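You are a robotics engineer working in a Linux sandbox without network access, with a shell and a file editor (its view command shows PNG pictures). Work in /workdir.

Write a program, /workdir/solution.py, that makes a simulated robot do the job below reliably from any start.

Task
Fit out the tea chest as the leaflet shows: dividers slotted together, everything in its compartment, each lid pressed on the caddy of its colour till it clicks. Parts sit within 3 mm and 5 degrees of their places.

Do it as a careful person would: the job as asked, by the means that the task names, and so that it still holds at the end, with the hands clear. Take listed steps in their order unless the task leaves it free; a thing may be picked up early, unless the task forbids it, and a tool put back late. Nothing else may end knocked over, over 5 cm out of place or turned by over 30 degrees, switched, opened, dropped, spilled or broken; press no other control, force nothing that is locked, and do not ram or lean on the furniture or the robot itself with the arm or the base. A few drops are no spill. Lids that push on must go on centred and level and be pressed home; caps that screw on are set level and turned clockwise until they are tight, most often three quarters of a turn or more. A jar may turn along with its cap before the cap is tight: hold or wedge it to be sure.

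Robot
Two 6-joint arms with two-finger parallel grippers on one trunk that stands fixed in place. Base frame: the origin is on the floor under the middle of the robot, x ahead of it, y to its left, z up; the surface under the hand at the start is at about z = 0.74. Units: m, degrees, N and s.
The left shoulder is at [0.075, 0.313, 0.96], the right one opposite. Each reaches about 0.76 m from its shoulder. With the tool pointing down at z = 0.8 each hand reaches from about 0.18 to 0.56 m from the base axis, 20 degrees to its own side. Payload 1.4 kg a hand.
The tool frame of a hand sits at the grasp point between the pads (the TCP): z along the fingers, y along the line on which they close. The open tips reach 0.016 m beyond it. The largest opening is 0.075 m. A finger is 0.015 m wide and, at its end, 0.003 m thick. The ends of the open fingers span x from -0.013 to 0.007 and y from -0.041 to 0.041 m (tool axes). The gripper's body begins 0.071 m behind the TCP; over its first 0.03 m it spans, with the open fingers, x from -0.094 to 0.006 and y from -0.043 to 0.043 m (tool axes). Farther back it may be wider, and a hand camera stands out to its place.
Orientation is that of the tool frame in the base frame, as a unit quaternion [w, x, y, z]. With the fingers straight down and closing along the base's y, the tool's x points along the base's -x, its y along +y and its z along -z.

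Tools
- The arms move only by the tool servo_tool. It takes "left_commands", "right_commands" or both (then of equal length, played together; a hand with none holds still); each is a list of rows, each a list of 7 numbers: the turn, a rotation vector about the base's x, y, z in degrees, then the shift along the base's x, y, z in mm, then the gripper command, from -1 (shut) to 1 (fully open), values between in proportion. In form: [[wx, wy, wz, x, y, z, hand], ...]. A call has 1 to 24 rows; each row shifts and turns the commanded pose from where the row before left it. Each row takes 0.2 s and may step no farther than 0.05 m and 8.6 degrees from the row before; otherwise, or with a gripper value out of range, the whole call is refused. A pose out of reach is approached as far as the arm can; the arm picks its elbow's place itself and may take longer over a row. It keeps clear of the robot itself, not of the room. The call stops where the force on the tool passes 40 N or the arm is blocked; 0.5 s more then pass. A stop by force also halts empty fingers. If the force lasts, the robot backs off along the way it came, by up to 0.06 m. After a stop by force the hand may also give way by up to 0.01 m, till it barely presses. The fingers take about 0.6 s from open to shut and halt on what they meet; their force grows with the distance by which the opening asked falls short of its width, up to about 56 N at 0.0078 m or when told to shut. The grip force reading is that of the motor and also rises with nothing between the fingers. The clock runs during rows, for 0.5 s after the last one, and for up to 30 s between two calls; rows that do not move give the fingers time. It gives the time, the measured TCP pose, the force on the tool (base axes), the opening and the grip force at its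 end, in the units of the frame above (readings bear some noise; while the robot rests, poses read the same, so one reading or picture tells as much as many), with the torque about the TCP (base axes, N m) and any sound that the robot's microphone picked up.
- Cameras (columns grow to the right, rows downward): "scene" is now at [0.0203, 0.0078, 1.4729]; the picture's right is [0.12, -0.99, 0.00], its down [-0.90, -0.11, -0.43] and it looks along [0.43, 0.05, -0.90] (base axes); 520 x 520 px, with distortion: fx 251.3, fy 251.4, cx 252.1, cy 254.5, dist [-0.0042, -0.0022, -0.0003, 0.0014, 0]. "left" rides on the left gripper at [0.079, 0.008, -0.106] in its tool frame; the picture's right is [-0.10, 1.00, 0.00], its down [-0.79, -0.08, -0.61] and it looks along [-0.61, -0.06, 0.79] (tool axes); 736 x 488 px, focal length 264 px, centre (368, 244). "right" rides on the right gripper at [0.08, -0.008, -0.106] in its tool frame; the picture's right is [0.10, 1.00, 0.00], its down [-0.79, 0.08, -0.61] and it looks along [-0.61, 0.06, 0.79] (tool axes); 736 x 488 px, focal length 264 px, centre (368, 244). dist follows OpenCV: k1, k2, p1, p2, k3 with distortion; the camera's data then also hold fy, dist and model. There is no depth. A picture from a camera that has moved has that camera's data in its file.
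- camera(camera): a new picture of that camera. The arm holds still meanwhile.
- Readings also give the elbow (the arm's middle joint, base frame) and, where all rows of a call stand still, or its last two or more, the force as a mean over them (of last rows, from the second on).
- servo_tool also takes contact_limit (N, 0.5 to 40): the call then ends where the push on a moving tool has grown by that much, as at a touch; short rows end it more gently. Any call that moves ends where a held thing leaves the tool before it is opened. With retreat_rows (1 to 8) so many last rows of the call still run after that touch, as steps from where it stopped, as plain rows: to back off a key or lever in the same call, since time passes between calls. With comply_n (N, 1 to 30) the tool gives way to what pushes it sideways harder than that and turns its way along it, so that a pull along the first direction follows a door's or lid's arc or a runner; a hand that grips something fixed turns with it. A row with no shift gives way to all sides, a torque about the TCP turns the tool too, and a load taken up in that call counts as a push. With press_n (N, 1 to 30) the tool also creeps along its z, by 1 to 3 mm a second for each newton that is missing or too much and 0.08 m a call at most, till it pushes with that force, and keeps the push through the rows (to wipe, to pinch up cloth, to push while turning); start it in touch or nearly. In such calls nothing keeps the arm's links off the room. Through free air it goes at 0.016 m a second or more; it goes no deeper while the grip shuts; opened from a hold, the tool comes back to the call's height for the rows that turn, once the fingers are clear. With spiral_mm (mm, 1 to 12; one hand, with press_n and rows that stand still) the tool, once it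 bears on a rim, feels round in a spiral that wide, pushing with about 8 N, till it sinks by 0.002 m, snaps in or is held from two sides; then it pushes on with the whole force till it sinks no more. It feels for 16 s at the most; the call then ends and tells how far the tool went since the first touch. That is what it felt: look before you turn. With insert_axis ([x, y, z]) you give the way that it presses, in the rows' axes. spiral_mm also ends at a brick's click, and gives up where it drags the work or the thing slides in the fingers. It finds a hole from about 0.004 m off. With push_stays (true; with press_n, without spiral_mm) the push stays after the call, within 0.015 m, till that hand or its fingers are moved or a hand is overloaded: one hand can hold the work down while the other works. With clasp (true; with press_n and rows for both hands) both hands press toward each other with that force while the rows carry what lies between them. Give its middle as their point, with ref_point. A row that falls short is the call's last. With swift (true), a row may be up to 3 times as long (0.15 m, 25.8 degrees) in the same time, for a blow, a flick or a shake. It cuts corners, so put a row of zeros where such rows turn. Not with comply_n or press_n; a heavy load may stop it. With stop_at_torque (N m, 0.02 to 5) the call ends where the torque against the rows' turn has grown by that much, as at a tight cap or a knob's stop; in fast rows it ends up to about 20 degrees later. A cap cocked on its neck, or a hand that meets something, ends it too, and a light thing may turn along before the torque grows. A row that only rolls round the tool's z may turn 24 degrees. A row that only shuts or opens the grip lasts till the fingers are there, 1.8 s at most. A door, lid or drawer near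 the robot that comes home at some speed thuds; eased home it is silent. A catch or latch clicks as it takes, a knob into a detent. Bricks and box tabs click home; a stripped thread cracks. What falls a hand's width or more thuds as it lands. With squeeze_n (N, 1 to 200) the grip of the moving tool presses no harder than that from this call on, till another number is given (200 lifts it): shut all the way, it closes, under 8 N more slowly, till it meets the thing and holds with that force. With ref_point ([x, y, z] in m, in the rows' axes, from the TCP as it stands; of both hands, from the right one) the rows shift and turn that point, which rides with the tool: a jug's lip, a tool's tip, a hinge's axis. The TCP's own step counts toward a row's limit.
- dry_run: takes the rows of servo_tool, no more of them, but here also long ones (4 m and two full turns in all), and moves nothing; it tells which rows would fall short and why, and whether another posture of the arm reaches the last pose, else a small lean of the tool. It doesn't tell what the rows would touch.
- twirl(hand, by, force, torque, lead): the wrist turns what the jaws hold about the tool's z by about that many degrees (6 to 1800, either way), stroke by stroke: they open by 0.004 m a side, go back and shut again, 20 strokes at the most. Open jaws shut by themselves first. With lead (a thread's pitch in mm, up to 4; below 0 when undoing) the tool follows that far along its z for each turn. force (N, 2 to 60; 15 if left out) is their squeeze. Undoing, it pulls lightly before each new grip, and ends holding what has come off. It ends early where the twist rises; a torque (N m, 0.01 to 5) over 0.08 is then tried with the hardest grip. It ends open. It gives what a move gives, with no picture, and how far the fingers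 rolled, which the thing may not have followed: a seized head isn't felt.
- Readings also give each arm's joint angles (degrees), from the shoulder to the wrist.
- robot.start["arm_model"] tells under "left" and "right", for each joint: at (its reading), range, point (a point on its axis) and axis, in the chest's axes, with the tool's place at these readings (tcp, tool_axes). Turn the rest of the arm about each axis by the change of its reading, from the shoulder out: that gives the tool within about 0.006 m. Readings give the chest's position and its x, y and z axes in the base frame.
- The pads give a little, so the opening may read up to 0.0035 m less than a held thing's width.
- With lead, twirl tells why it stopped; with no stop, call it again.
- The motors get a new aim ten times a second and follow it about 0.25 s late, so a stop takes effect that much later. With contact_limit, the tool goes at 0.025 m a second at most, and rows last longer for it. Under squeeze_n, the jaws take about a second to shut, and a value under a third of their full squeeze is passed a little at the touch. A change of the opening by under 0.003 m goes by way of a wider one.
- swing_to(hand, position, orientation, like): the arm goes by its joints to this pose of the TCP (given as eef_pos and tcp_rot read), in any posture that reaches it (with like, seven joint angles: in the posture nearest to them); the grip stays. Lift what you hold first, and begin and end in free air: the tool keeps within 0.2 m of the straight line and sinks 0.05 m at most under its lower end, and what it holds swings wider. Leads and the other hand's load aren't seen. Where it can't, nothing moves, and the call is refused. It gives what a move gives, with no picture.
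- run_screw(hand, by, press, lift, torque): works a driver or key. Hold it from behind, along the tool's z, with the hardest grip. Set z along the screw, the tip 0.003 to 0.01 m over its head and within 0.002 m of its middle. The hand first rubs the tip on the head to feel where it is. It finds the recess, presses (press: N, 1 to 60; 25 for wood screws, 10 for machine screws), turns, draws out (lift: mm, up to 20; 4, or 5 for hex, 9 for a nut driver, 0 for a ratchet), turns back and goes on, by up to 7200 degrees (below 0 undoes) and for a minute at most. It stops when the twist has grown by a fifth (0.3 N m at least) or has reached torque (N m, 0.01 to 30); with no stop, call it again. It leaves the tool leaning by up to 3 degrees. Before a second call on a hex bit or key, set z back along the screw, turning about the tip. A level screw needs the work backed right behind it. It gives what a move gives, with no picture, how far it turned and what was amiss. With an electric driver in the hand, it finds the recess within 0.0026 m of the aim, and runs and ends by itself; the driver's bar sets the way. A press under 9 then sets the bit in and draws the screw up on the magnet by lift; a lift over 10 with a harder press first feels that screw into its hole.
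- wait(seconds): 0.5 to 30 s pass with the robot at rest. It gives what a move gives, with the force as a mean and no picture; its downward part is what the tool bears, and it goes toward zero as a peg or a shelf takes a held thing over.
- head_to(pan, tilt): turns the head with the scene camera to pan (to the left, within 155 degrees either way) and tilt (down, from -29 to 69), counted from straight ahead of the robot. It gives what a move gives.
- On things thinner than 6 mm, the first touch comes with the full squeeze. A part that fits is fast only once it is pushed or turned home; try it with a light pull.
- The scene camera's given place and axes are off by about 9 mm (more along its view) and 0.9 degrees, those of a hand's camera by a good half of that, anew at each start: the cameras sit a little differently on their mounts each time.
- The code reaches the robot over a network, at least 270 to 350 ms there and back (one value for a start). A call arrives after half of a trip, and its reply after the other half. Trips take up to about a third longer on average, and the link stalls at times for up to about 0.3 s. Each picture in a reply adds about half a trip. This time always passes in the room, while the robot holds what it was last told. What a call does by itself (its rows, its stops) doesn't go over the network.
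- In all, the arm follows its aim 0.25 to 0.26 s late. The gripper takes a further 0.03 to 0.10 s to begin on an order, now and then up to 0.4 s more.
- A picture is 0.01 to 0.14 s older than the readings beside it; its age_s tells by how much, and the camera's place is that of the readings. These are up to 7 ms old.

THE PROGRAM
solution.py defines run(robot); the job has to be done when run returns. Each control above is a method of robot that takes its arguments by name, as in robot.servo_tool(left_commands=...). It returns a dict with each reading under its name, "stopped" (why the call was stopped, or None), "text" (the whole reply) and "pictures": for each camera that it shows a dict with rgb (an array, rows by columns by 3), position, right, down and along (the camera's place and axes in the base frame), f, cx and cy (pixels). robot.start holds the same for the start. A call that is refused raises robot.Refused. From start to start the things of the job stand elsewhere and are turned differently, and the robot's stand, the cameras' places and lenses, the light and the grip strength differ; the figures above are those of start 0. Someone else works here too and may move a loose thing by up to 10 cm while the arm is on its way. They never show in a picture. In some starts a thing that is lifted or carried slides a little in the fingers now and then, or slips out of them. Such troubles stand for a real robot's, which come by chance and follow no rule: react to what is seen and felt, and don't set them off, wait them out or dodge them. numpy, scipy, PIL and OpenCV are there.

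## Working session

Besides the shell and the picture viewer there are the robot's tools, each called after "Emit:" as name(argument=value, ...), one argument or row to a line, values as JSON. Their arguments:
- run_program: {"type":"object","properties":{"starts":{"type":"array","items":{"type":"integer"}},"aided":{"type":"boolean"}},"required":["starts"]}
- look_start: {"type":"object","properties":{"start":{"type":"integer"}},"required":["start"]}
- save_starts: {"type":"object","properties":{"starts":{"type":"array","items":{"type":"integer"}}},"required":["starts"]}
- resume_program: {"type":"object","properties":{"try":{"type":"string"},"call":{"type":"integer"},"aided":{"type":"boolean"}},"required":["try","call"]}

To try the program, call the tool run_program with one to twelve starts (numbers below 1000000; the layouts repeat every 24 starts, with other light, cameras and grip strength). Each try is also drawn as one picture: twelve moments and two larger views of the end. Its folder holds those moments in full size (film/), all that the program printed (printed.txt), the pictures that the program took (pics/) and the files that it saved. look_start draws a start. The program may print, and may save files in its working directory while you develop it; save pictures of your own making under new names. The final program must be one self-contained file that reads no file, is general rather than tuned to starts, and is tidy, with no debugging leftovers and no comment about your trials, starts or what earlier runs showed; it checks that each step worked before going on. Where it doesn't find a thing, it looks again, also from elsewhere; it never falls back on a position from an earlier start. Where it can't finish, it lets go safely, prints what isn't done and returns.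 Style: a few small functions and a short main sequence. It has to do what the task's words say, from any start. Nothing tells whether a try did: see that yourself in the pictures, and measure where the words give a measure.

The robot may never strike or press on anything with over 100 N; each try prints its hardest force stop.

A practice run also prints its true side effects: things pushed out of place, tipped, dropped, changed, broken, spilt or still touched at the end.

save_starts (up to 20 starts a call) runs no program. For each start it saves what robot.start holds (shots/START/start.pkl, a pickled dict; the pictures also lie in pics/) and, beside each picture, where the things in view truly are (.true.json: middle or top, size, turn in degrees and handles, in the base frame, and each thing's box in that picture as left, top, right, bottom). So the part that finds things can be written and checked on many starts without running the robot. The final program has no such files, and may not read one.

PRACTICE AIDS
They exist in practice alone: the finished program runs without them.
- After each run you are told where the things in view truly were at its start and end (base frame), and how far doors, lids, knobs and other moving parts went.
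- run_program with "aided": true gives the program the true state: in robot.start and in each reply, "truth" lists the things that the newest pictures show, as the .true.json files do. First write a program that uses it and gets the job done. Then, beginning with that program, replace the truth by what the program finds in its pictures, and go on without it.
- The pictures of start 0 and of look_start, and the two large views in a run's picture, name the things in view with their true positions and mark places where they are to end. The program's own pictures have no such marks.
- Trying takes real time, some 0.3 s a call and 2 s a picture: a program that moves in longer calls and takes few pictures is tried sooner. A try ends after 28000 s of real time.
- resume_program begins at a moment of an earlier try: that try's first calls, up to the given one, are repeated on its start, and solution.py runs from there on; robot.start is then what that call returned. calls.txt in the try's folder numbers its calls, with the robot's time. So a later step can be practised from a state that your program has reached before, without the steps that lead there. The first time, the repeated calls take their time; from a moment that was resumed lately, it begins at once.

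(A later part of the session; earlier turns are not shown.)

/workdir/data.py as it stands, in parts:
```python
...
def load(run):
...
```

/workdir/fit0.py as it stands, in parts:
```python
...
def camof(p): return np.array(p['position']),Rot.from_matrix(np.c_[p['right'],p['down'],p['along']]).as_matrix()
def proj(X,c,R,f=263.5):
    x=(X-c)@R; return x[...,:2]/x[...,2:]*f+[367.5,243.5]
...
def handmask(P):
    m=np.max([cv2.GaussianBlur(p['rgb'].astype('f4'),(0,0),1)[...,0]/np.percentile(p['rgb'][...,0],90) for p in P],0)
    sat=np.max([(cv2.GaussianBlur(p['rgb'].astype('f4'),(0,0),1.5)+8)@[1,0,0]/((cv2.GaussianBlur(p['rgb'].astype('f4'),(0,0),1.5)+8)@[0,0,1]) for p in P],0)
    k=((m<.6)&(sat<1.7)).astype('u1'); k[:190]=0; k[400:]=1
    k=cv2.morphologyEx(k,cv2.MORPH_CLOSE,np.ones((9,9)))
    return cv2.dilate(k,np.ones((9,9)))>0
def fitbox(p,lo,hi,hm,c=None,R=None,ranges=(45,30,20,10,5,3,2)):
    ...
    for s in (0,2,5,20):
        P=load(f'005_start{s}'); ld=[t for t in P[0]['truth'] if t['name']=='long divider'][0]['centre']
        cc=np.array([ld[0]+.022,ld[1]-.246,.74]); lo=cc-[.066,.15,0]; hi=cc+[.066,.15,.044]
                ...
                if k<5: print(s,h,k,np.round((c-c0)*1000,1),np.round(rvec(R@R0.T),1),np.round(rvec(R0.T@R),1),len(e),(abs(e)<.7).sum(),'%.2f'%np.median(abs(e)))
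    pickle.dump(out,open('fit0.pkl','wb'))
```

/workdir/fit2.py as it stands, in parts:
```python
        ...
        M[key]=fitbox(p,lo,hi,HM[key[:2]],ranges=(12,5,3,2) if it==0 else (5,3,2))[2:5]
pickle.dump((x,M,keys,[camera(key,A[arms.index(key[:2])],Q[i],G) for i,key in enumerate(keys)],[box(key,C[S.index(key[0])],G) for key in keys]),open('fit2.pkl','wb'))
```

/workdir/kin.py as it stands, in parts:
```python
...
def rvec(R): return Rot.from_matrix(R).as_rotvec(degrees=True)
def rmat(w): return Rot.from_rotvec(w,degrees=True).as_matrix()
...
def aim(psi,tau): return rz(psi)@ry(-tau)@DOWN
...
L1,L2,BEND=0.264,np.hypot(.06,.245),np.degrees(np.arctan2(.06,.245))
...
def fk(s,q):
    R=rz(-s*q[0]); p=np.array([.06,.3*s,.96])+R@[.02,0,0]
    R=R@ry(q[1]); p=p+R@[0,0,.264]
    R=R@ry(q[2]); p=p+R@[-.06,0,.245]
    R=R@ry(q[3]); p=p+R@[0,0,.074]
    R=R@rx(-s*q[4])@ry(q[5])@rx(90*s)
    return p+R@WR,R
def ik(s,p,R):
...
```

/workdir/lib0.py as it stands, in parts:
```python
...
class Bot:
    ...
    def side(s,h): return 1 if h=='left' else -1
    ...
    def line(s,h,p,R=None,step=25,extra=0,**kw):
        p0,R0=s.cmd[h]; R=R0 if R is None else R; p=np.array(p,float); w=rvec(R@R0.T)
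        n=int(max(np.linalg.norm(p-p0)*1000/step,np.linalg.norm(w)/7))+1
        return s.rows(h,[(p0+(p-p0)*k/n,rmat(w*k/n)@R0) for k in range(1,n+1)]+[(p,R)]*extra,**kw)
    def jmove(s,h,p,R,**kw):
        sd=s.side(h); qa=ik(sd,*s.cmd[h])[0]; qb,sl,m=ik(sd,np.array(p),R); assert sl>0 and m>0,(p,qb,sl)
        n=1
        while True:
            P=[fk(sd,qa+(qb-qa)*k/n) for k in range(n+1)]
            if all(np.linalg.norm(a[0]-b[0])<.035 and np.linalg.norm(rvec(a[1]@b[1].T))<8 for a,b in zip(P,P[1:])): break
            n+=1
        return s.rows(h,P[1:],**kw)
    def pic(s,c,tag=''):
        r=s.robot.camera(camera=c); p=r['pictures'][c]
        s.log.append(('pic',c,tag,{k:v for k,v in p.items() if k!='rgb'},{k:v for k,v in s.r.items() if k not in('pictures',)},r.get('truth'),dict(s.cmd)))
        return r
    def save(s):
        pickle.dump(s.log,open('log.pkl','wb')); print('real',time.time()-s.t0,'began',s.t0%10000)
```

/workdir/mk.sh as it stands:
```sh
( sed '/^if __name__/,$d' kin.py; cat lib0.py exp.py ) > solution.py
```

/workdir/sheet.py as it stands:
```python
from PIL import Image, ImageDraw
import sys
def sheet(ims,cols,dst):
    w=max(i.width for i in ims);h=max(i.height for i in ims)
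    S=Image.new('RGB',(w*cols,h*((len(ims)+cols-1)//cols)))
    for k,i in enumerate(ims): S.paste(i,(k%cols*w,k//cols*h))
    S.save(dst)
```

```bash
cd /workdir; cat > fit3.py <<'E'
from fit0 import *
import scipy.sparse as sp
from scipy.sparse.linalg import spsolve
D=pickle.load(open('fit0.pkl','rb'))
S=(0,2,5,20); H=('left','right')
PP={s:load(f'005_start{s}') for s in S}
PIC={(s,h,k):p for s in S for h in H for k,p in enumerate([p for p in PP[s] if p['cam']==h][:14])}
HM={(s,h):handmask([p for p in PP[s] if p['cam']==h]) for s in S for h in H}
def sag(q):
    a=np.radians([q[1],q[1]+q[2]-BEND,q[1]+q[2]+q[3]]); r=np.sin(a)
    return np.array([r[0]*.264+r[1]*.17+r[2]*.06,r[1]*.17+r[2]*.06,r[2]*.06])
def camera(key,arm,dq,G):
    s,h,k=key; sd=1 if h=='left' else -1; mp,mR,q=D[key][10:13]
    qq=q+arm[:6]+dq; qq[1:4]+=G[3:6]*sag(q)
    p,R=fk(sd,qq); return p+R@(mp+arm[6:9]/1000),R@rmat(arm[9:12])@mR
def box(key,ch,G):
    cc=D[key][0]+[ch[0]/1000,ch[1]/1000,0]; d=np.array([.130,.298,.045])+G[:3]/1000
    return cc-d*[.5,.5,0],cc+d*[.5,.5,1]
keys=list(D); arms=[(s,h) for s in S for h in H]
def unpack(x): return x[:7],x[7:15].reshape(4,2),x[15:111].reshape(8,12),x[111:].reshape(-1,6)
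x=np.zeros(111+6*len(keys)); M={k:D[k][3:6] for k in keys}
IDX=unpack(np.arange(len(x)))
for it,(sq,sc) in enumerate([(.03,10),(.03,2),(.05,1),(.15,.3),(.4,.3)]):
    pw=np.r_[1/np.array([10,.01,10,10,10,10,3]),np.ones(8)/30,np.tile(1/np.array([3]*6+[4]*3+[.4]*3),8),np.ones(6*len(keys))/sq]**2
    for _ in range(7):
        Hs=np.diag(pw); g=pw*x; E=[]
        for i,key in enumerate(keys):
            ix=np.r_[IDX[0],IDX[1][S.index(key[0])],IDX[2][arms.index(key[:2])],IDX[3][i]]; U,m,n=M[key]
            def f(y):
                c,R=camera(key,y[9:21],y[21:],y[:7]); lo,hi=box(key,y[7:9],y[:7]); return ((proj(lo+U*(hi-lo),c,R,263.5+y[6])-m)*n).sum(1)
            e=f(x[ix]); J=np.array([(f(x[ix]+d*1e-4)-e)/1e-4 for d in np.eye(27)]).T; w=.3/(sc*sc+e*e); E.append(np.median(abs(e)))
            Hs[np.ix_(ix,ix)]+=J.T@(J*w[:,None]); g[ix]+=J.T@(w*e)
        x=x-np.linalg.solve(Hs,g)
    G,C,A,Q=unpack(x); print(it,np.median(E),np.max(E),'G',G,'\nC',C.ravel()); print(Q.std(0))
    if it in(1,4): print(np.round(A,1))
    if it<4:
      for i,key in enumerate(keys):
        c,R=camera(key,A[arms.index(key[:2])],Q[i],G); lo,hi=box(key,C[S.index(key[0])],G)
        p=dict(PIC[key]); p.update(position=c,right=R[:,0],down=R[:,1],along=R[:,2])
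        M[key]=fitbox(p,lo,hi,HM[key[:2]],ranges=(12,) if it==0 else (5,3,2))[2:5]
for i,key in enumerate(keys[:28]):
    c,R=camera(key,A[arms.index(key[:2])],Q[i],G); c0,R0=camera(key,A[arms.index(key[:2])],0*Q[i],G); mp,mR=D[key][10:12]
    print(key,np.round(D[key][12]),np.round(Q[i],2),np.round((c-R@mR.T@mp-c0+R0@mR.T@mp)*1000,1),'%.2f'%E[i])
pickle.dump((x,M,keys,[camera(key,A[arms.index(key[:2])],Q[i],G) for i,key in enumerate(keys)],[box(key,C[S.index(key[0])],G) for key in keys]),open('fit2.pkl','wb'))
E
time python3 fit3.py
```

```text
0 0.9923896757172197 6.994362770673303 G [-1.932   0.     -0.0374  2.3571  3.2847  4.617   0.827 ] 
C [-13.6193  -3.9187  -4.8432  -4.3159 -10.0505   2.258   11.8348  10.0237]
[0.002  0.0024 0.0029 0.0023 0.0012 0.0005]
1 0.7381748613898393 2.419157668805432 G [-2.2982 -0.      0.3773  2.8381  2.1229 -1.1092 -0.6992] 
C [-14.7965  -4.3046  -9.4333  -2.2268 -11.8945  -0.5905  11.3643   8.4722]
[0.0178 0.0168 0.0204 0.0168 0.0114 0.0041]
[[  0.9  -2.1   1.1   0.8   0.1  -2.6   1.1  -9.9  -3.3  -0.8   0.8   0.3]
 [ -0.7  -0.5  -0.    4.9  -0.5   0.4   2.6  -5.2  -3.9  -0.3   0.1   0.1]
 [  0.6  -1.4   0.5   2.3   1.8  -3.5  -2.3   2.3  -2.8   0.2  -0.1   0. ]
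 [  0.1  -0.6   0.1   1.5  -0.1   2.4  -1.4   2.2  -6.4   0.1   0.1  -0. ]
 [ -0.1  -0.7   0.4   2.7   0.9   4.9  -2.1  -1.7   0.6   0.2  -0.   -0.1]
 [  0.8  -1.4   0.9   1.8   1.4   3.5  -6.6   4.6  -4.9   0.5   0.   -0. ]
 [ -1.4   0.   -1.5   1.5   1.   -3.7 -15.5   0.2   4.8   0.5   0.7   0. ]
 [  1.8  -1.9   1.   -5.5  -0.8   2.5   3.6  -3.8  -4.6   0.1  -1.3   0.1]]
2 0.1775568048289916 0.6847800013736762 G [-0.8349  0.0017  0.0194  2.6275  1.7719  5.1548  0.2117] 
C [-12.2048  -4.7588  -7.2421  -2.8131 -10.6773  -2.6186  13.4476   7.7027]
[0.0571 0.0411 0.0502 0.0441 0.039  0.0152]
3 0.06805908142875464 0.3415461182429186 G [-0.4923  0.0005  0.3142  2.3715  3.3838  7.7629 -0.1985] 
C [-10.508   -2.5158  -2.965   -2.057   -6.4153  -2.5294  18.5967   6.1323]
[0.1098 0.1129 0.0946 0.1062 0.1115 0.0866]
4 0.0620320349905466 0.15923099051129563 G [-0.4345  0.      0.3802  2.409   4.5313  2.4426 -0.1588] 
C [-9.6729 -2.4347 -3.4488 -1.3455 -5.9115 -1.597  14.0614  6.5373]
[0.1716 0.2427 0.1559 0.2109 0.1706 0.1568]
[[  1.1  -4.    3.1  -1.2   1.5  -2.1   3.6  -9.2   2.9  -0.3   0.4   0.2]
 [ -0.8   0.3  -1.9   5.2  -0.7   0.1   3.3  -3.7  -1.2   0.   -0.1   0.1]
 [  0.7  -0.5  -1.    2.2   2.3  -3.4   1.7   2.9  -1.1   0.1  -0.7   0. ]
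 [  0.   -1.1  -0.    0.6  -0.1   2.4   0.6   3.1  -1.7   0.1  -0.2  -0. ]
 [ -0.3  -0.3  -0.9   2.5   0.9   4.5  -0.1  -2.8   3.6  -0.   -0.1  -0. ]
 [  0.7  -1.   -0.2   1.7   2.1   3.7  -5.8   5.   -3.7   0.2  -0.   -0. ]
 [ -1.4   1.9  -5.1   3.    0.7  -4.  -13.    1.6   6.2   0.2   0.3   0. ]
 [  1.6  -6.    7.1  -9.9  -0.4   2.6   1.3  -0.2   1.    0.4  -0.7   0. ]]
(0, 'left', 0) [ 28.  39.  60.  67. 100.  81.] [-0.05  0.06  0.35  0.24 -0.32  0.19] [-2.3  0.6 -2.5] 0.05
(0, 'left', 1) [41. 38. 60. 60. 94. 18.] [ 0.26  0.35 -0.11 -0.03  0.2   0.08] [-0.7 -1.5 -2.2] 0.06
(0, 'left', 2) [33. 47. 53. 76. 91. 37.] [ 0.28  0.31  0.3  -0.21 -0.13  0.27] [-1.9 -1.9 -3.5] 0.10
(0, 'left', 3) [ 16.  31.  89.  46.  78. -49.] [-0.2  -1.04  0.21  0.9  -0.29 -0.37] [-2.9  1.7  5.7] 0.08
(0, 'left', 4) [31. 34. 71. 64. 93. 18.] [ 0.17  0.25  0.04 -0.25  0.    0.29] [-0.  -1.7 -1.9] 0.05
(0, 'left', 5) [ 30.  59.  29.  78.  63. -50.] [ 0.11  0.45  0.12 -0.28 -0.05  0.09] [-0.3 -1.2 -4.2] 0.09
(0, 'left', 6) [21. 31. 76. 62. 82. 10.] [ 0.12  0.15 -0.05 -0.16 -0.07 -0.06] [ 0.3 -1.2 -0.7] 0.05
(0, 'left', 7) [22. 25. 95. 34. 85. 23.] [-0.27  0.08 -0.25  0.14 -0.03 -0.35] [1.5 1.7 0.5] 0.08
(0, 'left', 8) [18. 39. 50. 73. 81. -4.] [-0.12  0.1   0.18 -0.06 -0.1  -0.26] [ 0.   0.9 -1.5] 0.09
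(0, 'left', 9) [ 32.  41.  57.  81.  76. -54.] [ 0.08 -0.02 -0.06 -0.03 -0.04  0.4 ] [-0.4 -0.8  0.4] 0.16
(0, 'left', 10) [ 14.  24.  91.  56.  56. -56.] [-0.02  0.02 -0.34 -0.42  0.05  0.19] [ 3.3 -0.7  1.4] 0.05
(0, 'left', 11) [ 25.  31.  80.  53.  58. -48.] [-0.3  -0.9   0.12  0.55  0.39 -0.07] [-0.1  3.8  5.1] 0.08
(0, 'left', 12) [ 25.  30.  84.  36.  76. -15.] [ 0.15  0.13 -0.22 -0.14  0.37 -0.23] [ 1.4 -0.7  0.2] 0.05
(0, 'left', 13) [ 11.  25.  86.  52.  58. -42.] [-0.2  -0.01 -0.24 -0.28  0.04 -0.2 ] [2.9 1.1 1.3] 0.06
(0, 'right', 0) [20. 29. 83. 46. 87.  8.] [ 0.06 -0.02 -0.09 -0.01 -0.01  0.09] [0.3 0.7 0.6] 0.07
(0, 'right', 1) [ 17.   5. 103.  45.  70. -54.] [-0.17  0.42  0.21 -0.26 -0.21 -0.12] [ 0.4 -0.4 -3.3] 0.09
(0, 'right', 2) [  8.  43.  51.  68.  66. -31.] [ 0.19  0.11 -0.08  0.05 -0.18  0.11] [-0.5  2.1 -0.4] 0.07
(0, 'right', 3) [ 33.  38.  67.  59.  70. -17.] [ 0.05 -0.13  0.08  0.28  0.28 -0.16] [-0.9 -1.2  0.4] 0.05
(0, 'right', 4) [ 37.  41.  60.  77. 111.  67.] [ 0.01  0.02 -0.17 -0.21  0.12  0.1 ] [1.5 0.8 0.4] 0.05
(0, 'right', 5) [ 49.  45.  46.  73. 114.  31.] [ 0.01 -0.17  0.07  0.07  0.09  0.04] [-0.2 -0.5  1. ] 0.06
(0, 'right', 6) [  8.  46.  49.  71.  74. -14.] [ 0.34 -0.19 -0.08  0.16  0.05  0.34] [-1.   2.7  1.8] 0.09
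(0, 'right', 7) [30. 37. 74. 61. 96.  6.] [ 0.06 -0.04 -0.05 -0.02  0.02 -0.01] [0.2 0.5 0.5] 0.04
(0, 'right', 8) [ 39.  24.  95.  32. 105.  41.] [-0.06  0.08  0.16 -0.09 -0.18 -0.04] [-0.4 -0.3 -1.3] 0.08
(0, 'right', 9) [ 41.  47.  55.  65.  99. -56.] [-0.35 -0.19 -0.04  0.02 -0.17 -0.33] [ 1.7 -1.9  1.6] 0.08
(0, 'right', 10) [ 14.  33.  67.  67.  69. -49.] [ 0.18  0.19 -0.06 -0.18  0.07  0.13] [ 0.5  1.3 -1. ] 0.08
(0, 'right', 11) [28. 17. 90. 57. 91. -6.] [-0.17  0.05  0.08  0.05 -0.06 -0.07] [-0.1 -1.1 -0.6] 0.04
(0, 'right', 12) [ 34.  35.  71.  49.  80. -10.] [-0.13 -0.13  0.05  0.15  0.06 -0.1 ] [ 0.1 -1.5  0.6] 0.04
(0, 'right', 13) [35. 36. 66. 69. 95. 72.] [-0.03 -0.   -0.1   0.07  0.09  0.02] [ 0.4 -0.3  0.4] 0.05
real	1m23.337s
user	1m22.262s
sys	0m0.887s
```

```bash
cd /workdir; cat > exp.py <<'E'
def run(robot):
    b=Bot(robot); b_rows=b.rows
    import sys; out=sys.stdout; sys.stdout=open('out.txt','w')
    ld=[t for t in robot.start['truth'] if t['name']=='long divider'][0]['centre']
    c=np.array([ld[0]+.022,ld[1]-.21,.785])
    def park(h):
        s=b.side(h); b.jmove(h,*fk(s,np.array([-15,-25,120,75,90,-15.])),verbose=False)
    try:
        park('right')
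        for h in ('left','right'):
            s=b.side(h)
            b.jmove(h,[.36,c[1]+.03*s,.84],aim(-20*s,-10) if ik(s,np.array([.36,c[1]+.03*s,.84]),aim(-20*s,-10))[2]>2 else aim(-20*s,8))
            for g in (1,.3,-.4,-1,1):
                b.line(h,b.cmd[h][0],g=g,extra=2); b.pic(h,'finger')
            if h=='left':
                b.line(h,[.36,.12,.95],aim(0,0)); b.jmove('right',[.36,-.10,.98],aim(80,35)); b.pic('right','hand')
                b.line(h,[.36,.12,.95],aim(-80,0)); b.pic('right','hand')
                b.line(h,[.36,.12,.95],aim(60,0)); b.pic('right','hand')
                park('right')
            park(h)
        h='left'; p=c+[-.02,.05,.06]; R=aim(-35,20)
        b.jmove(h,p+[0,0,.05],R); b.line(h,p,R); b.pic(h,'small')
        for ax in range(3):
            for d in (1,1,1,1,1,-1,-1,-1,-1,-1,-5,5):
                p=p+np.eye(3)[ax]*d/1000; b.line(h,p); b.pic(h,'small')
        b.line(h,c+[-.02,.05,.03],aim(0,22),g=-1,extra=2); b.pic(h,'push')
        b.line(h,c+[-.02,.05,-.002]); b.pic(h,'push')
        b.line(h,c+[-.065,.05,-.002],step=3,contact_limit=25); b.pic(h,'push'); print(b.r['text'])
        b.line(h,b.cmd[h][0]+[.01,0,0]); b.line(h,b.cmd[h][0]+[0,0,.08]); park(h); b.pic('scene')
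    finally: b.save(); sys.stdout.flush(); sys.stdout=out
E
sh mk.sh
```

```text
(no output)
```

Emit:
run_program(
  starts=[0,20],
  aided=true,
)

```text
start 0: the program ran to its end; ended at 135 s after 118 calls; force stops 0; side effects: none; picture: runs/006_start0/film.png
truly, at the start (base frame, m): long divider middle [0.488, 0.246, 0.767], turned 0.0 degrees; short divider middle [0.408, 0.288, 0.767], turned 0.0 degrees; short divider middle [0.408, 0.338, 0.767], turned 0.0 degrees; short divider middle [0.408, 0.388, 0.767], turned 0.0 degrees; short divider middle [0.408, 0.438, 0.767], turned 0.0 degrees; green tea caddy middle [0.598, -0.463, 0.77], turned -98.0 degrees; yellow tea caddy middle [0.489, -0.365, 0.778], turned -10.0 degrees; red tea caddy middle [0.619, -0.389, 0.778], turned -2.0 degrees; blue tea caddy middle [0.776, -0.388, 0.77], turned -66.0 degrees; purple tea caddy middle [0.528, -0.239, 0.778], turned -90.0 degrees; honey jar middle [0.736, 0.432, 0.769], turned -40.0 degrees; creamer jar middle [0.404, 0.542, 0.769], turned -80.0 degrees; pink sugar carton middle [0.528, 0.323, 0.777], turned -145.0 degrees; creamer jar middle [0.704, 0.258, 0.769], turned -47.0 degrees; honey jar middle [0.585, 0.536, 0.769], turned 177.0 degrees; green caddy lid middle [0.352, -0.421, 0.753], turned -90.0 degrees
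truly, at the end (base frame, m): long divider middle [0.488, 0.246, 0.767], turned 0.0 degrees; short divider middle [0.408, 0.288, 0.767], turned 0.0 degrees; short divider middle [0.408, 0.338, 0.767], turned 0.0 degrees; short divider middle [0.408, 0.388, 0.767], turned 0.0 degrees; short divider middle [0.408, 0.438, 0.767], turned 0.0 degrees; green tea caddy middle [0.598, -0.463, 0.77], turned -98.0 degrees; yellow tea caddy middle [0.489, -0.365, 0.778], turned -10.0 degrees; red tea caddy middle [0.619, -0.389, 0.778], turned -2.0 degrees; blue tea caddy middle [0.776, -0.388, 0.77], turned -66.0 degrees; purple tea caddy middle [0.528, -0.239, 0.778], turned -90.0 degrees; honey jar middle [0.736, 0.432, 0.769], turned -40.0 degrees; creamer jar middle [0.404, 0.542, 0.769], turned -80.0 degrees; pink sugar carton middle [0.528, 0.323, 0.777], turned -145.0 degrees; creamer jar middle [0.704, 0.258, 0.769], turned -47.0 degrees; honey jar middle [0.585, 0.536, 0.769], turned 177.0 degrees; green caddy lid middle [0.352, -0.421, 0.753], turned -90.0 degrees

start 20: the program crashed; ended at 56 s after 33 calls; force stops 0; side effects: none; picture: runs/006_start20/film.png
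truly, at the start (base frame, m): long divider middle [0.538, 0.196, 0.767], turned 0.0 degrees; short divider middle [0.458, 0.238, 0.767], turned 0.0 degrees; short divider middle [0.458, 0.288, 0.767], turned 0.0 degrees; short divider middle [0.458, 0.338, 0.767], turned 0.0 degrees; short divider middle [0.458, 0.388, 0.767], turned 0.0 degrees; green tea caddy middle [0.366, -0.355, 0.775], turned 164.0 degrees; yellow tea caddy middle [0.432, -0.453, 0.778], turned -78.0 degrees; red tea caddy middle [0.681, -0.431, 0.778], turned -150.0 degrees; blue tea caddy middle [0.76, -0.324, 0.77], turned -70.0 degrees; purple tea caddy middle [0.578, -0.289, 0.778], turned -90.0 degrees; honey jar middle [0.581, 0.274, 0.777], turned 89.0 degrees; creamer jar middle [0.772, 0.296, 0.769], turned -65.0 degrees; pink sugar carton middle [0.454, 0.483, 0.769], turned 4.0 degrees; creamer jar middle [0.63, 0.499, 0.769], turned -64.0 degrees; honey jar middle [0.732, 0.438, 0.769], turned -4.0 degrees; green caddy lid middle [0.567, -0.394, 0.756], turned -98.0 degrees
truly, at the end (base frame, m): long divider middle [0.538, 0.196, 0.767], turned 0.0 degrees; short divider middle [0.458, 0.238, 0.767], turned 0.0 degrees; short divider middle [0.458, 0.288, 0.767], turned 0.0 degrees; short divider middle [0.458, 0.338, 0.767], turned 0.0 degrees; short divider middle [0.458, 0.388, 0.767], turned 0.0 degrees; green tea caddy middle [0.366, -0.355, 0.775], turned 164.0 degrees; yellow tea caddy middle [0.432, -0.453, 0.778], turned -78.0 degrees; red tea caddy middle [0.681, -0.431, 0.778], turned -150.0 degrees; blue tea caddy middle [0.76, -0.324, 0.77], turned -70.0 degrees; purple tea caddy middle [0.578, -0.289, 0.778], turned -90.0 degrees; honey jar middle [0.581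, 0.274, 0.777], turned 89.0 degrees; creamer jar middle [0.772, 0.296, 0.769], turned -65.0 degrees; pink sugar carton middle [0.454, 0.483, 0.769], turned 4.0 degrees; creamer jar middle [0.63, 0.499, 0.769], turned -64.0 degrees; honey jar middle [0.732, 0.438, 0.769], turned -4.0 degrees; green caddy lid middle [0.567, -0.394, 0.756], turned -98.0 degrees
Traceback (most recent call last):
  File "solution.py", line 100, in run
    b.jmove(h,p+[0,0,.05],R); b.line(h,p,R); b.pic(h,'small')
    ~~~~~~~^^^^^^^^^^^^^^^^^
  File "solution.py", line 66, in jmove
    sd=s.side(h); qa=ik(sd,*s.cmd[h])[0]; qb,sl,m=ik(sd,np.array(p),R); assert sl>0 and m>0,(p,qb,sl)
                                                                               ^^^^^^^^^^^^
AssertionError: (array([0.54 , 0.036, 0.895]), array([28.6306, 70.1475, 13.7608, 76.2054, 87.8255, -5.9882]), np.float64(-0.001744235914374781))
```

```bash
cd /workdir; tail -n 68 runs/006_start0/out.txt | cut -c1-150 | grep -v '^right_\|^chest\|^head\|elbow'; python3 -c "
from sheet import *; from data import *
P=load('006_start0')
def g(a): return Image.fromarray(((a/255.)**.6*255).astype('u1'))
sheet([g(P[i]['rgb']) for i in (0,3,5,6,7,-4,-3,-2)],2,'v/a.png')"
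```

```text
right t48.1 p [365.7  13.3 838.2] err [ 5.7  7.3 -1.8] [ 1.8 -1.9  0.2] F [-3.2, -3.8, -1.4] w 0.0219 0.0 None 
right t50.3 p [365.1  12.8 837.6] err [ 5.1  6.8 -2.4] [ 1.6 -1.8  0.2] F [1.3, 0.5, -0.4] w 0.0 43.3 None 
right t52.6 p [365.5  13.2 835.9] err [ 5.5  7.2 -4.1] [ 1.7 -1.6 -0.1] F [-2.5, -3.2, -1.9] w 0.0752 0.1 None 
left t61.5 p [487.4  87.8 895.1] err [-2.6  1.8  0.1] [ 0.3 -0.   0. ] F [-1.5, 1.2, -0.4] w 0.075 0.0 None 
left t62.9 p [491.8  86.7 848. ] err [1.8 0.7 3. ] [-0.  -0.4  0.2] F [-2.4, 1.3, 2.5] w 0.075 0.1 None 
left t64.4 p [491.7  86.4 848.3] err [0.7 0.4 3.3] [-0.  -0.5  0.2] F [-0.4, 0.1, 0.4] w 0.075 0.0 None 
left t66.0 p [491.2  85.3 846.5] err [-0.8 -0.7  1.5] [ 0.2 -0.3  0.1] F [-9.8, 4.7, -0.6] w 0.075 0.2 None 
left t67.6 p [493.4  85.5 846.7] err [ 0.4 -0.5  1.7] [-0.  -0.5  0.2] F [-2.3, 1.2, 0.1] w 0.075 0.0 None 
left t69.1 p [494.2  84.8 846.6] err [ 0.2 -1.2  1.6] [-0.  -0.5  0.2] F [-3.0, 2.0, -0.5] w 0.075 0.0 None 
left t70.6 p [495.6  85.7 847. ] err [ 0.6 -0.3  2. ] [-0.1 -0.6  0.2] F [1.3, -0.2, 0.2] w 0.075 0.0 None 
left t72.1 p [495.1  84.9 846.9] err [ 1.1 -1.1  1.9] [-0.1 -0.6  0.2] F [-1.5, 1.4, 0.5] w 0.075 0.1 None 
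left t73.6 p [494.1  85.6 845.9] err [ 1.1 -0.4  0.9] [-0.  -0.4  0.2] F [0.6, -0.4, -0.1] w 0.075 0.1 None 
left t75.2 p [494.1  85.7 845.8] err [ 2.1 -0.3  0.8] [-0.  -0.4  0.2] F [1.2, -0.1, 0.7] w 0.075 0.2 None 
left t76.8 p [491.8  85.7 844.5] err [ 0.8 -0.3 -0.5] [ 0.2 -0.1  0.1] F [9.0, -4.4, -0.4] w 0.075 0.0 None 
left t78.3 p [491.5  87.2 843.5] err [ 1.5  1.2 -1.5] [0.3 0.1 0.3] F [8.1, -5.2, 0.2] w 0.075 0.1 None 
left t79.8 p [484.9  87.8 840.9] err [-0.1  1.8 -4.1] [0.4 0.4 0.1] F [4.2, -2.5, 0.5] w 0.075 0.0 None 
left t81.3 p [490.4  86.2 846. ] err [0.4 0.2 1. ] [ 0.  -0.4  0.1] F [-0.8, 0.6, -1.0] w 0.075 0.0 None 
left t82.8 p [490.5  86.3 845.9] err [ 0.5 -0.7  0.9] [ 0.  -0.4  0.1] F [-1.4, 1.0, -0.2] w 0.075 0.0 None 
left t84.4 p [490.8  87.1 845.8] err [ 0.8 -0.9  0.8] [-0.  -0.4  0.2] F [1.2, -1.5, 1.3] w 0.075 0.0 None 
left t86.0 p [491.4  88.  846.1] err [ 1.4 -1.   1.1] [ 0.  -0.4  0.1] F [-1.8, 0.1, -2.8] w 0.075 0.0 None 
left t87.7 p [490.5  87.6 845.7] err [ 0.5 -2.4  0.7] [ 0.2 -0.3  0.1] F [9.0, -3.4, 0.5] w 0.075 0.0 None 
left t89.2 p [491.4  89.5 845.1] err [ 1.4 -1.5  0.1] [ 0.2 -0.2  0.1] F [1.8, -1.5, 0.6] w 0.075 0.1 None 
left t90.8 p [491.1  89.2 845.3] err [ 1.1 -0.8  0.3] [ 0.2 -0.2  0.1] F [1.2, -0.5, 0.4] w 0.075 0.1 None 
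left t92.3 p [491.   89.1 845.1] err [1.  0.1 0.1] [ 0.2 -0.2  0.1] F [2.1, -0.8, -0.6] w 0.075 0.0 None 
left t93.9 p [490.4  87.5 844.9] err [ 0.4 -0.5 -0.1] [ 0.2 -0.2 -0.1] F [-2.1, 1.9, -0.7] w 0.075 0.1 None 
left t95.4 p [490.3  87.5 845.2] err [0.3 0.5 0.2] [ 0.2 -0.2 -0.1] F [1.4, 0.6, 0.4] w 0.075 0.1 None 
left t97.0 p [490.8  87.1 845.8] err [0.8 1.1 0.8] [ 0.1 -0.3 -0.1] F [-1.5, 1.0, -0.6] w 0.075 0.0 None 
left t98.5 p [491.5  81.3 846.7] err [1.5 0.3 1.7] [-0.1 -0.5  0. ] F [-3.0, 2.1, -0.9] w 0.075 0.0 None 
left t100.1 p [490.4  85.  844.8] err [ 0.4 -1.  -0.2] [-0.  -0.2  0. ] F [7.2, -3.7, -0.7] w 0.075 0.2 None 
left t101.6 p [490.1  84.9 844.5] err [ 0.1 -1.1 -1.5] [ 0.1 -0.1  0. ] F [1.5, -0.3, -0.3] w 0.075 0.0 None 
left t103.2 p [490.1  84.9 844.3] err [ 0.1 -1.1 -2.7] [ 0.1 -0.1  0. ] F [-0.4, -0.2, -0.6] w 0.075 0.1 None 
left t104.7 p [489.7  84.8 844.9] err [-0.3 -1.2 -3.1] [ 0.1 -0.1  0. ] F [4.3, -2.4, -0.8] w 0.075 0.1 None 
left t106.2 p [489.5  85.2 844.7] err [-0.5 -0.8 -4.3] [0.1 0.  0. ] F [0.7, -0.4, -0.2] w 0.075 0.1 None 
left t107.7 p [488.7  85.6 845.4] err [-1.3 -0.4 -4.6] [0.2 0.1 0. ] F [2.4, -1.9, -1.4] w 0.075 0.1 None 
left t109.2 p [488.9  86.  845.1] err [-1.1 -0.  -3.9] [0.2 0.1 0. ] F [1.4, -1.1, -1.1] w 0.075 0.1 None 
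left t110.8 p [488.9  86.  845.2] err [-1.1 -0.  -2.8] [0.2 0.1 0. ] F [2.3, -1.0, -0.3] w 0.075 0.0 None 
left t112.2 p [488.8  85.8 845.2] err [-1.2 -0.2 -1.8] [0.2 0.1 0. ] F [0.2, -0.2, -0.3] w 0.075 0.0 None 
left t113.8 p [488.9  85.8 845.1] err [-1.1 -0.2 -0.9] [0.2 0.1 0. ] F [2.2, -0.4, 0.0] w 0.075 0.0 None 
left t115.4 p [489.7  85.3 844.8] err [-0.3 -0.7 -0.2] [ 0.1 -0.1  0. ] F [1.2, -1.2, 0.6] w 0.075 0.1 None 
left t117.0 p [489.3  85.5 841.9] err [-0.7 -0.5  1.9] [-0.  -0.2  0. ] F [-0.3, -0.8, 2.1] w 0.075 0.0 None 
left t118.6 p [488.6  85.8 842.6] err [-1.4 -0.2 -2.4] [0.1 0.  0. ] F [-1.3, -0.3, -0.5] w 0.075 0.0 None 
left t121.6 p [490.8  86.  817.7] err [ 0.8 -0.   2.7] [-0.4 -0.  -0.4] F [1.1, 0.1, 0.8] w 0.0 41.1 None 
left t123.4 p [491.   85.7 787.3] err [ 1.  -0.3  4.3] [-0.1 -0.1  0.1] F [-2.0, 0.7, 1.4] w 0.0 40.3 None 
left t127.7 p [452.8  84.5 785.1] err [ 7.8 -1.5  2.1] [-0.4 -1.4  0.3] F [3.1, -1.5, 0.7] w 0.0 41.0 None 
clock: 127.7
left_eef_pos: [0.4528, 0.0845, 0.7851]
left_tcp_rot: [0.203, -0.003, 0.979, -0.003]
left_force: [3.1, -1.5, 0.7]
left_wrist_torque: [0.0, 0.06, -0.02]
left_grip_width: 0.0
left_grasp_force: 41.0
left_joint angles: [30.3, 39.7, 0.0, 97.5, 22.3, 101.4, 28.7]
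left joints allow a turn about the tool's z of: [150.0, -90.0]
left t129.3 p [455.9  84.4 785. ] err [ 0.9 -1.6  2. ] [ 0.  -0.6  0.4] F [-3.3, 1.7, 0.2] w 0.0 41.2 None 
left t130.9 p [453.4  87.4 859.1] err [-1.6  1.4 -3.9] [0.5 0.2 0.3] F [-0.9, -0.6, -3.5] w 0.0 40.5 None 
real 260.7790858745575 began 1499.6156425476074
```

View /workdir/v/a.png

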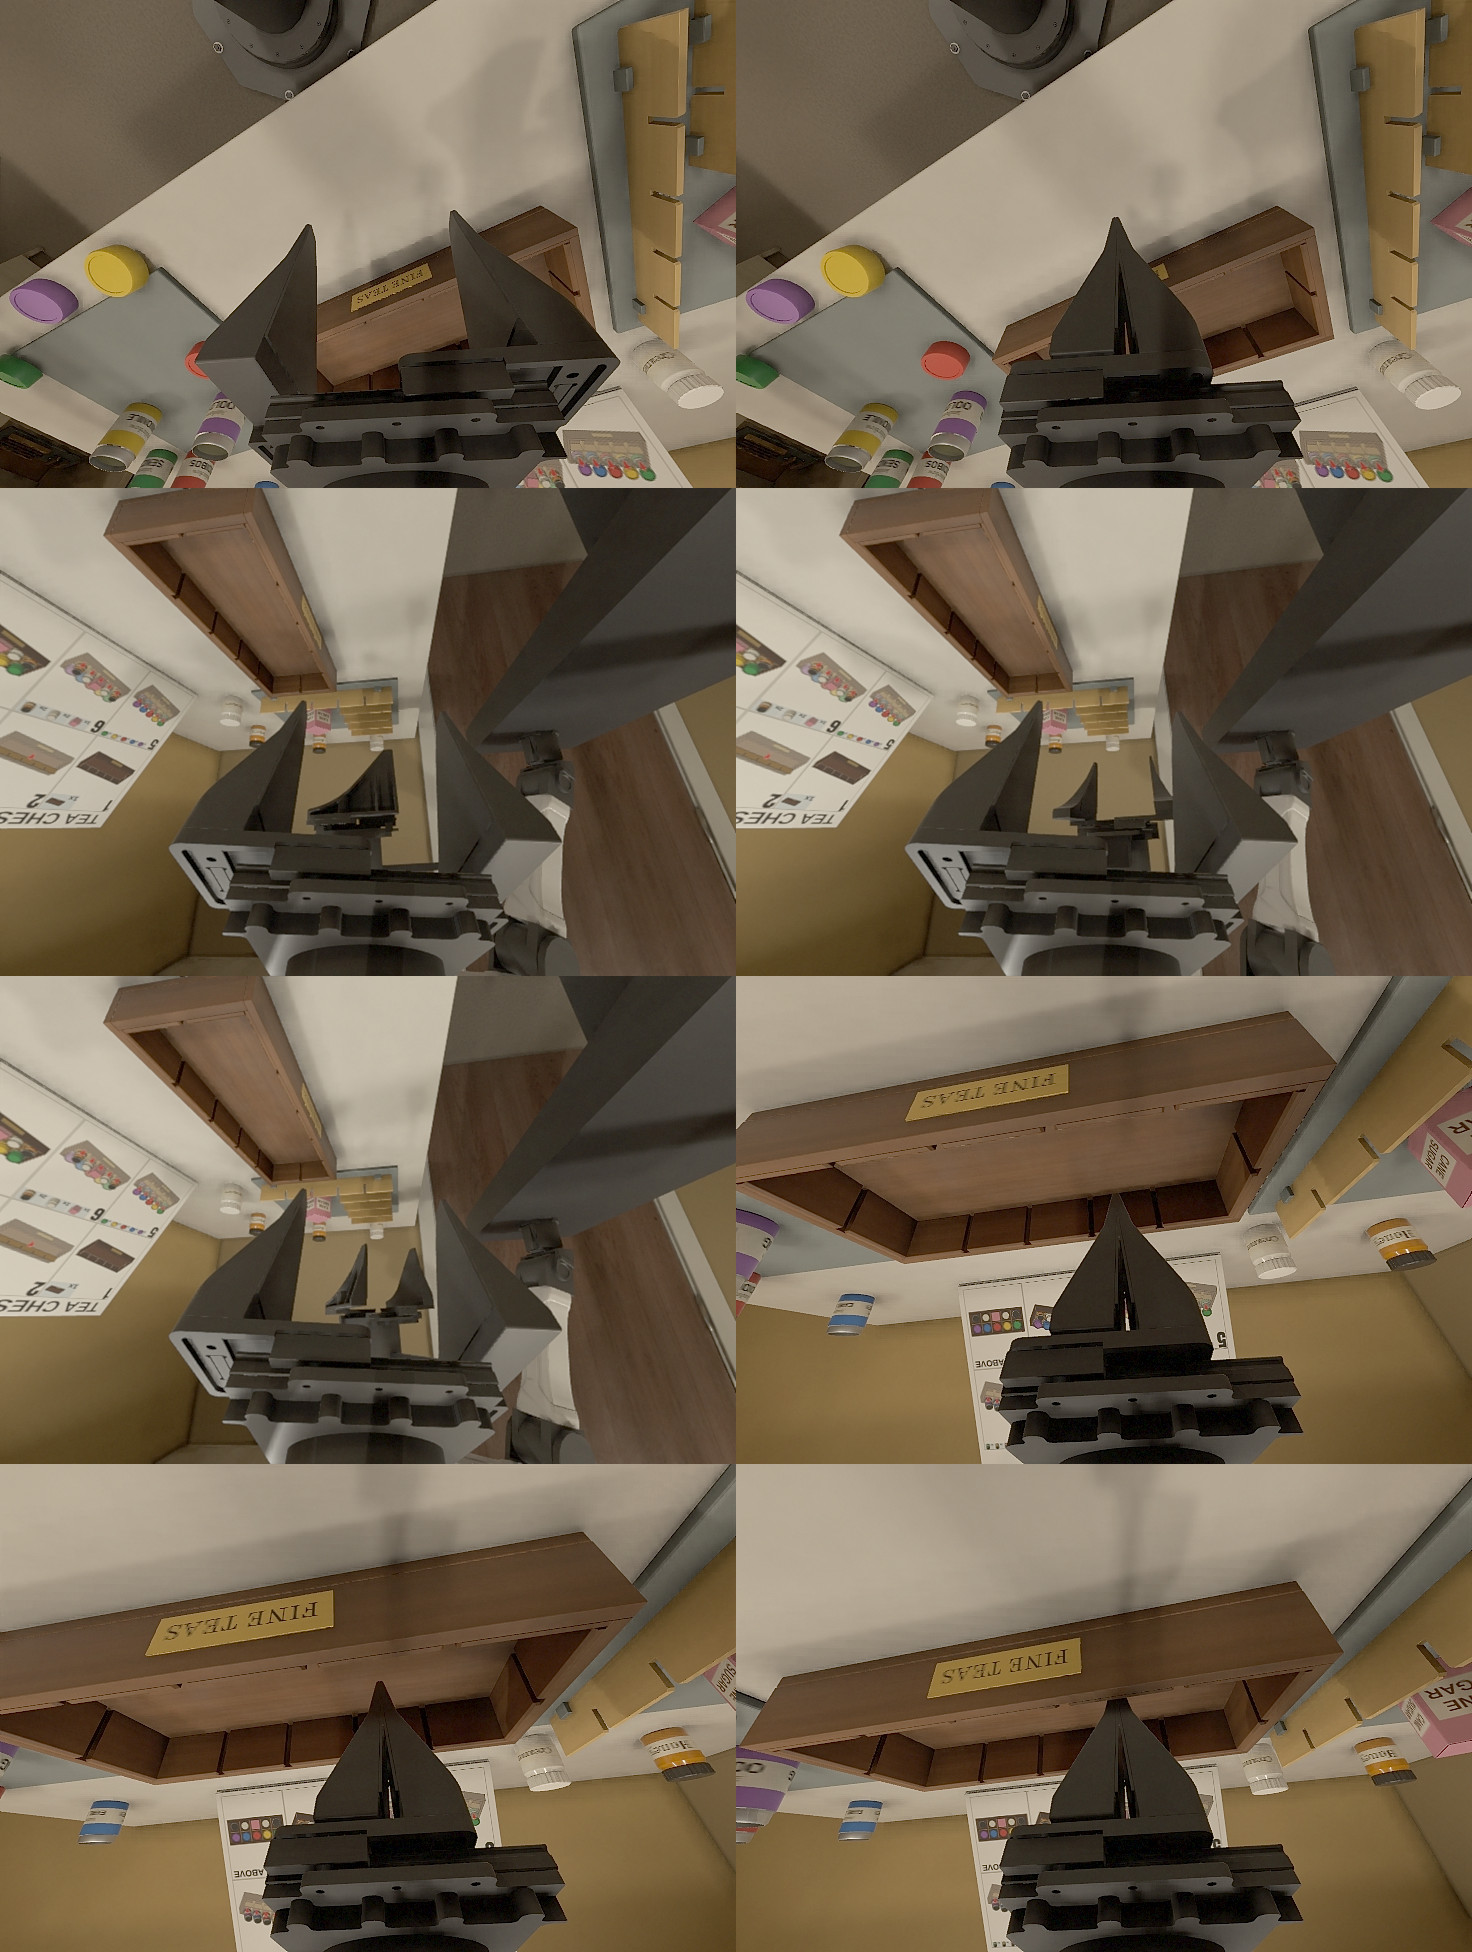

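```bash
cd /workdir; sed -n 1,16p runs/006_start0/out.txt | cut -c1-150; cat > an1.py <<'E'
from fit0 import *
from fit1 import mount
P=load('006_start0'); Q=[p for p in P if p['tag']=='small']; hm=handmask([p for p in load('005_start0') if p['cam']=='left'])
cc=np.array([.51,.036,.74]); lo=cc-[.065,.149,0]; hi=cc+[.065,.149,.045]
c=R=None; E=[]
for p in Q:
    c,R,U,m,n,e,C=fitbox(p,lo,hi,hm,c,R,ranges=(45,30,20,10,5,3,2) if c is None else (12,5,3,2)); c0,R0=camof(p)
    t=np.array([0,0,.13]); 
    E.append(np.r_[(c+R@t-c0-R0@t)*1000,rvec(R@R0.T)])
    print(np.round((p['cmd']['left'][0]-Q[0]['cmd']['left'][0])*1000),np.round((np.array(p['r']['left_eef_pos'])-Q[0]['cmd']['left'][0])*1000,1),np.round(E[-1]-E[0],2),np.round((np.array(p['position'])-p['r']['left_eef_pos'])*1000,1),len(e))
print(E[0])
E
python3 an1.py
```

```text
left t5.8 p [361.2  65.4 842.3] err [ 1.2 -0.6  2.3] [-0.1 -0.4  0.2] F [0.4, 0.8, 0.1] w 0.0753 0.0 None 
left t7.3 p [361.2  65.3 842.3] err [ 1.2 -0.7  2.3] [-0.1 -0.4  0.1] F [-1.1, 1.1, 0.6] w 0.0753 0.0 None 
left t9.4 p [360.9  65.3 841.9] err [ 0.9 -0.7  1.9] [-0.1 -0.3  0.1] F [-2.5, 1.3, -0.5] w 0.0489 0.1 None 
left t11.5 p [361.2  65.2 842.2] err [ 1.2 -0.8  2.2] [-0.1 -0.3  0.1] F [-3.6, 1.8, -0.2] w 0.023 0.1 None 
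left t13.6 p [361.4  65.4 842.2] err [ 1.4 -0.6  2.2] [-0.2 -0.3  0.2] F [-2.4, 0.7, -0.1] w 0.0001 43.2 None 
left t16.1 p [361.1  65.4 841.5] err [ 1.1 -0.6  1.5] [-0.2 -0.3  0.2] F [-2.2, 0.5, 0.0] w 0.075 0.0 None 
left t18.8 p [360.7 118.2 946.7] err [ 0.7 -1.8 -3.3] [-0.   0.3 -0.3] F [-8.1, 2.5, -2.5] w 0.075 0.1 None 
right t21.9 p [ 360.7 -101.6  981.3] err [ 0.7 -1.6  1.3] [ 0.  -0.1 -0.5] F [1.6, 1.3, 1.9] w 0.075 0.1 None 
left t25.7 p [359.5 121.9 948.5] err [-0.5  1.9 -1.5] [0.1 0.5 0.6] F [-5.6, 3.5, -2.6] w 0.075 0.0 None 
left t31.5 p [360.  119.2 948.5] err [ 0.  -0.8 -1.5] [-0.1  0.1 -0.2] F [7.9, -4.3, 1.8] w 0.075 0.1 None 
right t42.5 p [366.1  12.6 838.1] err [ 6.1  6.6 -1.9] [ 1.6 -1.9  0. ] F [-10.3, -7.9, -0.7] w 0.075 0.1 None 
right t43.9 p [365.9  12.9 838.4] err [ 5.9  6.9 -1.6] [ 1.7 -1.8  0.1] F [-3.3, -3.8, -1.5] w 0.075 0.1 None 
right t46.0 p [365.6  13.1 838. ] err [ 5.6  7.1 -2. ] [ 1.6 -1.8  0.1] F [-4.1, -2.8, -1.1] w 0.0492 0.1 None 
right t48.1 p [365.7  13.3 838.2] err [ 5.7  7.3 -1.8] [ 1.8 -1.9  0.2] F [-3.2, -3.8, -1.4] w 0.0219 0.0 None 
right t50.3 p [365.1  12.8 837.6] err [ 5.1  6.8 -2.4] [ 1.6 -1.8  0.2] F [1.3, 0.5, -0.4] w 0.0 43.3 None 
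right t52.6 p [365.5  13.2 835.9] err [ 5.5  7.2 -4.1] [ 1.7 -1.6 -0.1] F [-2.5, -3.2, -1.9] w 0.0752 0.1 None 
[0. 0. 0.] [1.8 0.7 3. ] [0. 0. 0. 0. 0. 0.] [-86.6  69.2  71.9] 178
[1. 0. 0.] [1.7 0.4 3.3] [ 0.06 -0.14  0.04  0.02  0.07  0.  ] [-86.5  69.6  71.6] 176
[2. 0. 0.] [ 1.2 -0.7  1.5] [ 0.    0.09  0.11 -0.01  0.04 -0.  ] [-85.6  70.3  72. ] 177
[3. 0. 0.] [ 3.4 -0.5  1.7] [-0.13  0.16 -0.17  0.01  0.01 -0.02] [-86.4  69.3  71.7] 174
[4. 0. 0.] [ 4.2 -1.2  1.6] [ 0.08 -0.08  0.1  -0.01  0.06  0.01] [-86.4  69.8  71.5] 175
[5. 0. 0.] [ 5.6 -0.3  2. ] [-0.28 -0.75  0.13  0.03  0.04 -0.06] [-87.   69.3  71.2] 177
[4. 0. 0.] [ 5.1 -1.1  1.9] [-0.16 -0.39  0.18  0.03  0.04 -0.03] [-86.6  69.8  71.2] 176
[3. 0. 0.] [ 4.1 -0.4  0.9] [-0.42 -0.46 -0.16  0.01  0.04 -0.05] [-86.2  69.6  71.8] 174
[2. 0. 0.] [ 4.1 -0.3  0.8] [-0.35 -0.56 -0.17  0.02  0.03 -0.05] [-86.3  69.6  71.9] 174
[1. 0. 0.] [ 1.8 -0.3 -0.5] [ 0.1   0.14 -0.42  0.02  0.11 -0.  ] [-85.9  69.8  72.1] 173
[0. 0. 0.] [ 1.5  1.2 -1.5] [0.1  0.45 0.02 0.01 0.16 0.01] [-86.4  68.4  71.8] 175
[-5.  0.  0.] [-5.1  1.8 -4.1] [ 0.56  1.09 -0.41 -0.02  0.08  0.06] [-85.1  69.3  73.4] 171
[0. 0. 0.] [0.4 0.2 1. ] [ 0.27  0.21  0.37 -0.01 -0.04  0.06] [-86.3  69.6  71.2] 172
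[0. 1. 0.] [0.5 0.3 0.9] [-0.02 -0.15 -0.05 -0.    0.01  0.01] [-86.2  69.8  71.6] 172
[0. 2. 0.] [0.8 1.1 0.8] [-0.17 -0.79 -0.17  0.    0.02 -0.07] [-86.4  69.6  71.8] 171
[0. 3. 0.] [1.4 2.  1.1] [-0.38 -1.3  -0.04  0.01  0.12 -0.12] [-86.5  69.5  71.5] 172
[0. 4. 0.] [0.5 1.6 0.7] [-0.52 -0.83  0.12  0.02  0.03 -0.12] [-85.6  70.7  71.1] 174
[0. 5. 0.] [1.4 3.5 0.1] [-0.64 -0.97  0.11  0.02  0.03 -0.13] [-86.3  69.2  71.7] 173
[0. 4. 0.] [1.1 3.2 0.3] [-0.37 -0.69  0.13  0.02  0.06 -0.1 ] [-86.2  69.3  71.5] 174
[0. 3. 0.] [1.  3.1 0.1] [-0.27 -0.56  0.13  0.03  0.08 -0.08] [-86.2  69.3  71.7] 175
[0. 2. 0.] [ 0.4  1.5 -0.1] [ 0.01  0.15  0.22  0.02  0.06 -0.  ] [-85.8  70.3  71.8] 175
[0. 1. 0.] [0.3 1.5 0.2] [0.54 0.56 0.03 0.01 0.11 0.05] [-86.1  69.9  71.8] 175
[0. 0. 0.] [0.8 1.1 0.8] [0.54 0.79 0.02 0.   0.01 0.07] [-86.1  69.8  71.7] 172
[ 0. -5.  0.] [ 1.5 -4.7  1.7] [0.59 1.11 0.11 0.   0.03 0.12] [-86.3  70.1  71.1] 174
[0. 0. 0.] [ 0.4 -1.  -0.2] [-0.13 -0.92 -0.18 -0.    0.13 -0.12] [-86.5  69.3  71.7] 173
[0. 0. 1.] [ 0.1 -1.1 -0.5] [-0.23 -0.98 -0.23 -0.    0.12 -0.13] [-86.1  69.5  72.1] 172
[0. 0. 2.] [ 0.1 -1.1 -0.7] [-0.27 -0.93 -0.25 -0.    0.09 -0.12] [-86.1  69.5  72.3] 171
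[0. 0. 3.] [-0.3 -1.2 -0.1] [-0.22 -1.14 -0.09 -0.02  0.09 -0.15] [-86.   70.   71.9] 172
[0. 0. 4.] [-0.5 -0.8 -0.3] [-0.53 -1.1  -0.22 -0.02  0.09 -0.14] [-85.8  69.7  72.3] 172
[0. 0. 5.] [-1.3 -0.4  0.4] [-0.22 -0.91 -0.17 -0.    0.09 -0.13] [-85.7  69.4  72.3] 175
[0. 0. 4.] [-1.1 -0.   0.1] [-0.37 -1.17 -0.15 -0.    0.08 -0.15] [-85.7  69.4  72.6] 175
[0. 0. 3.] [-1.1 -0.   0.2] [-0.38 -1.12 -0.16 -0.01  0.07 -0.16] [-85.7  69.4  72.5] 174
[0. 0. 2.] [-1.2 -0.2  0.2] [-0.22 -0.99 -0.01 -0.    0.09 -0.14] [-85.7  69.5  72.4] 174
[0. 0. 1.] [-1.1 -0.2  0.1] [-0.2  -0.9  -0.03 -0.01  0.09 -0.13] [-85.7  69.4  72.5] 175
[0. 0. 0.] [-0.3 -0.7 -0.2] [-0.52 -0.88  0.06 -0.01  0.1  -0.13] [-85.8  69.7  72.1] 172
[ 0.  0. -5.] [-0.7 -0.5 -3.1] [-0.35 -0.38  0.07 -0.02  0.1  -0.1 ] [-85.8  69.2  72.2] 174
[0. 0. 0.] [-1.4 -0.2 -2.4] [-0.31 -0.84  0.08 -0.01  0.06 -0.11] [-85.7  69.8  72.2] 176
[-8.6562 -1.3162 -1.2039  2.3945 -1.5997 -2.6941]
```

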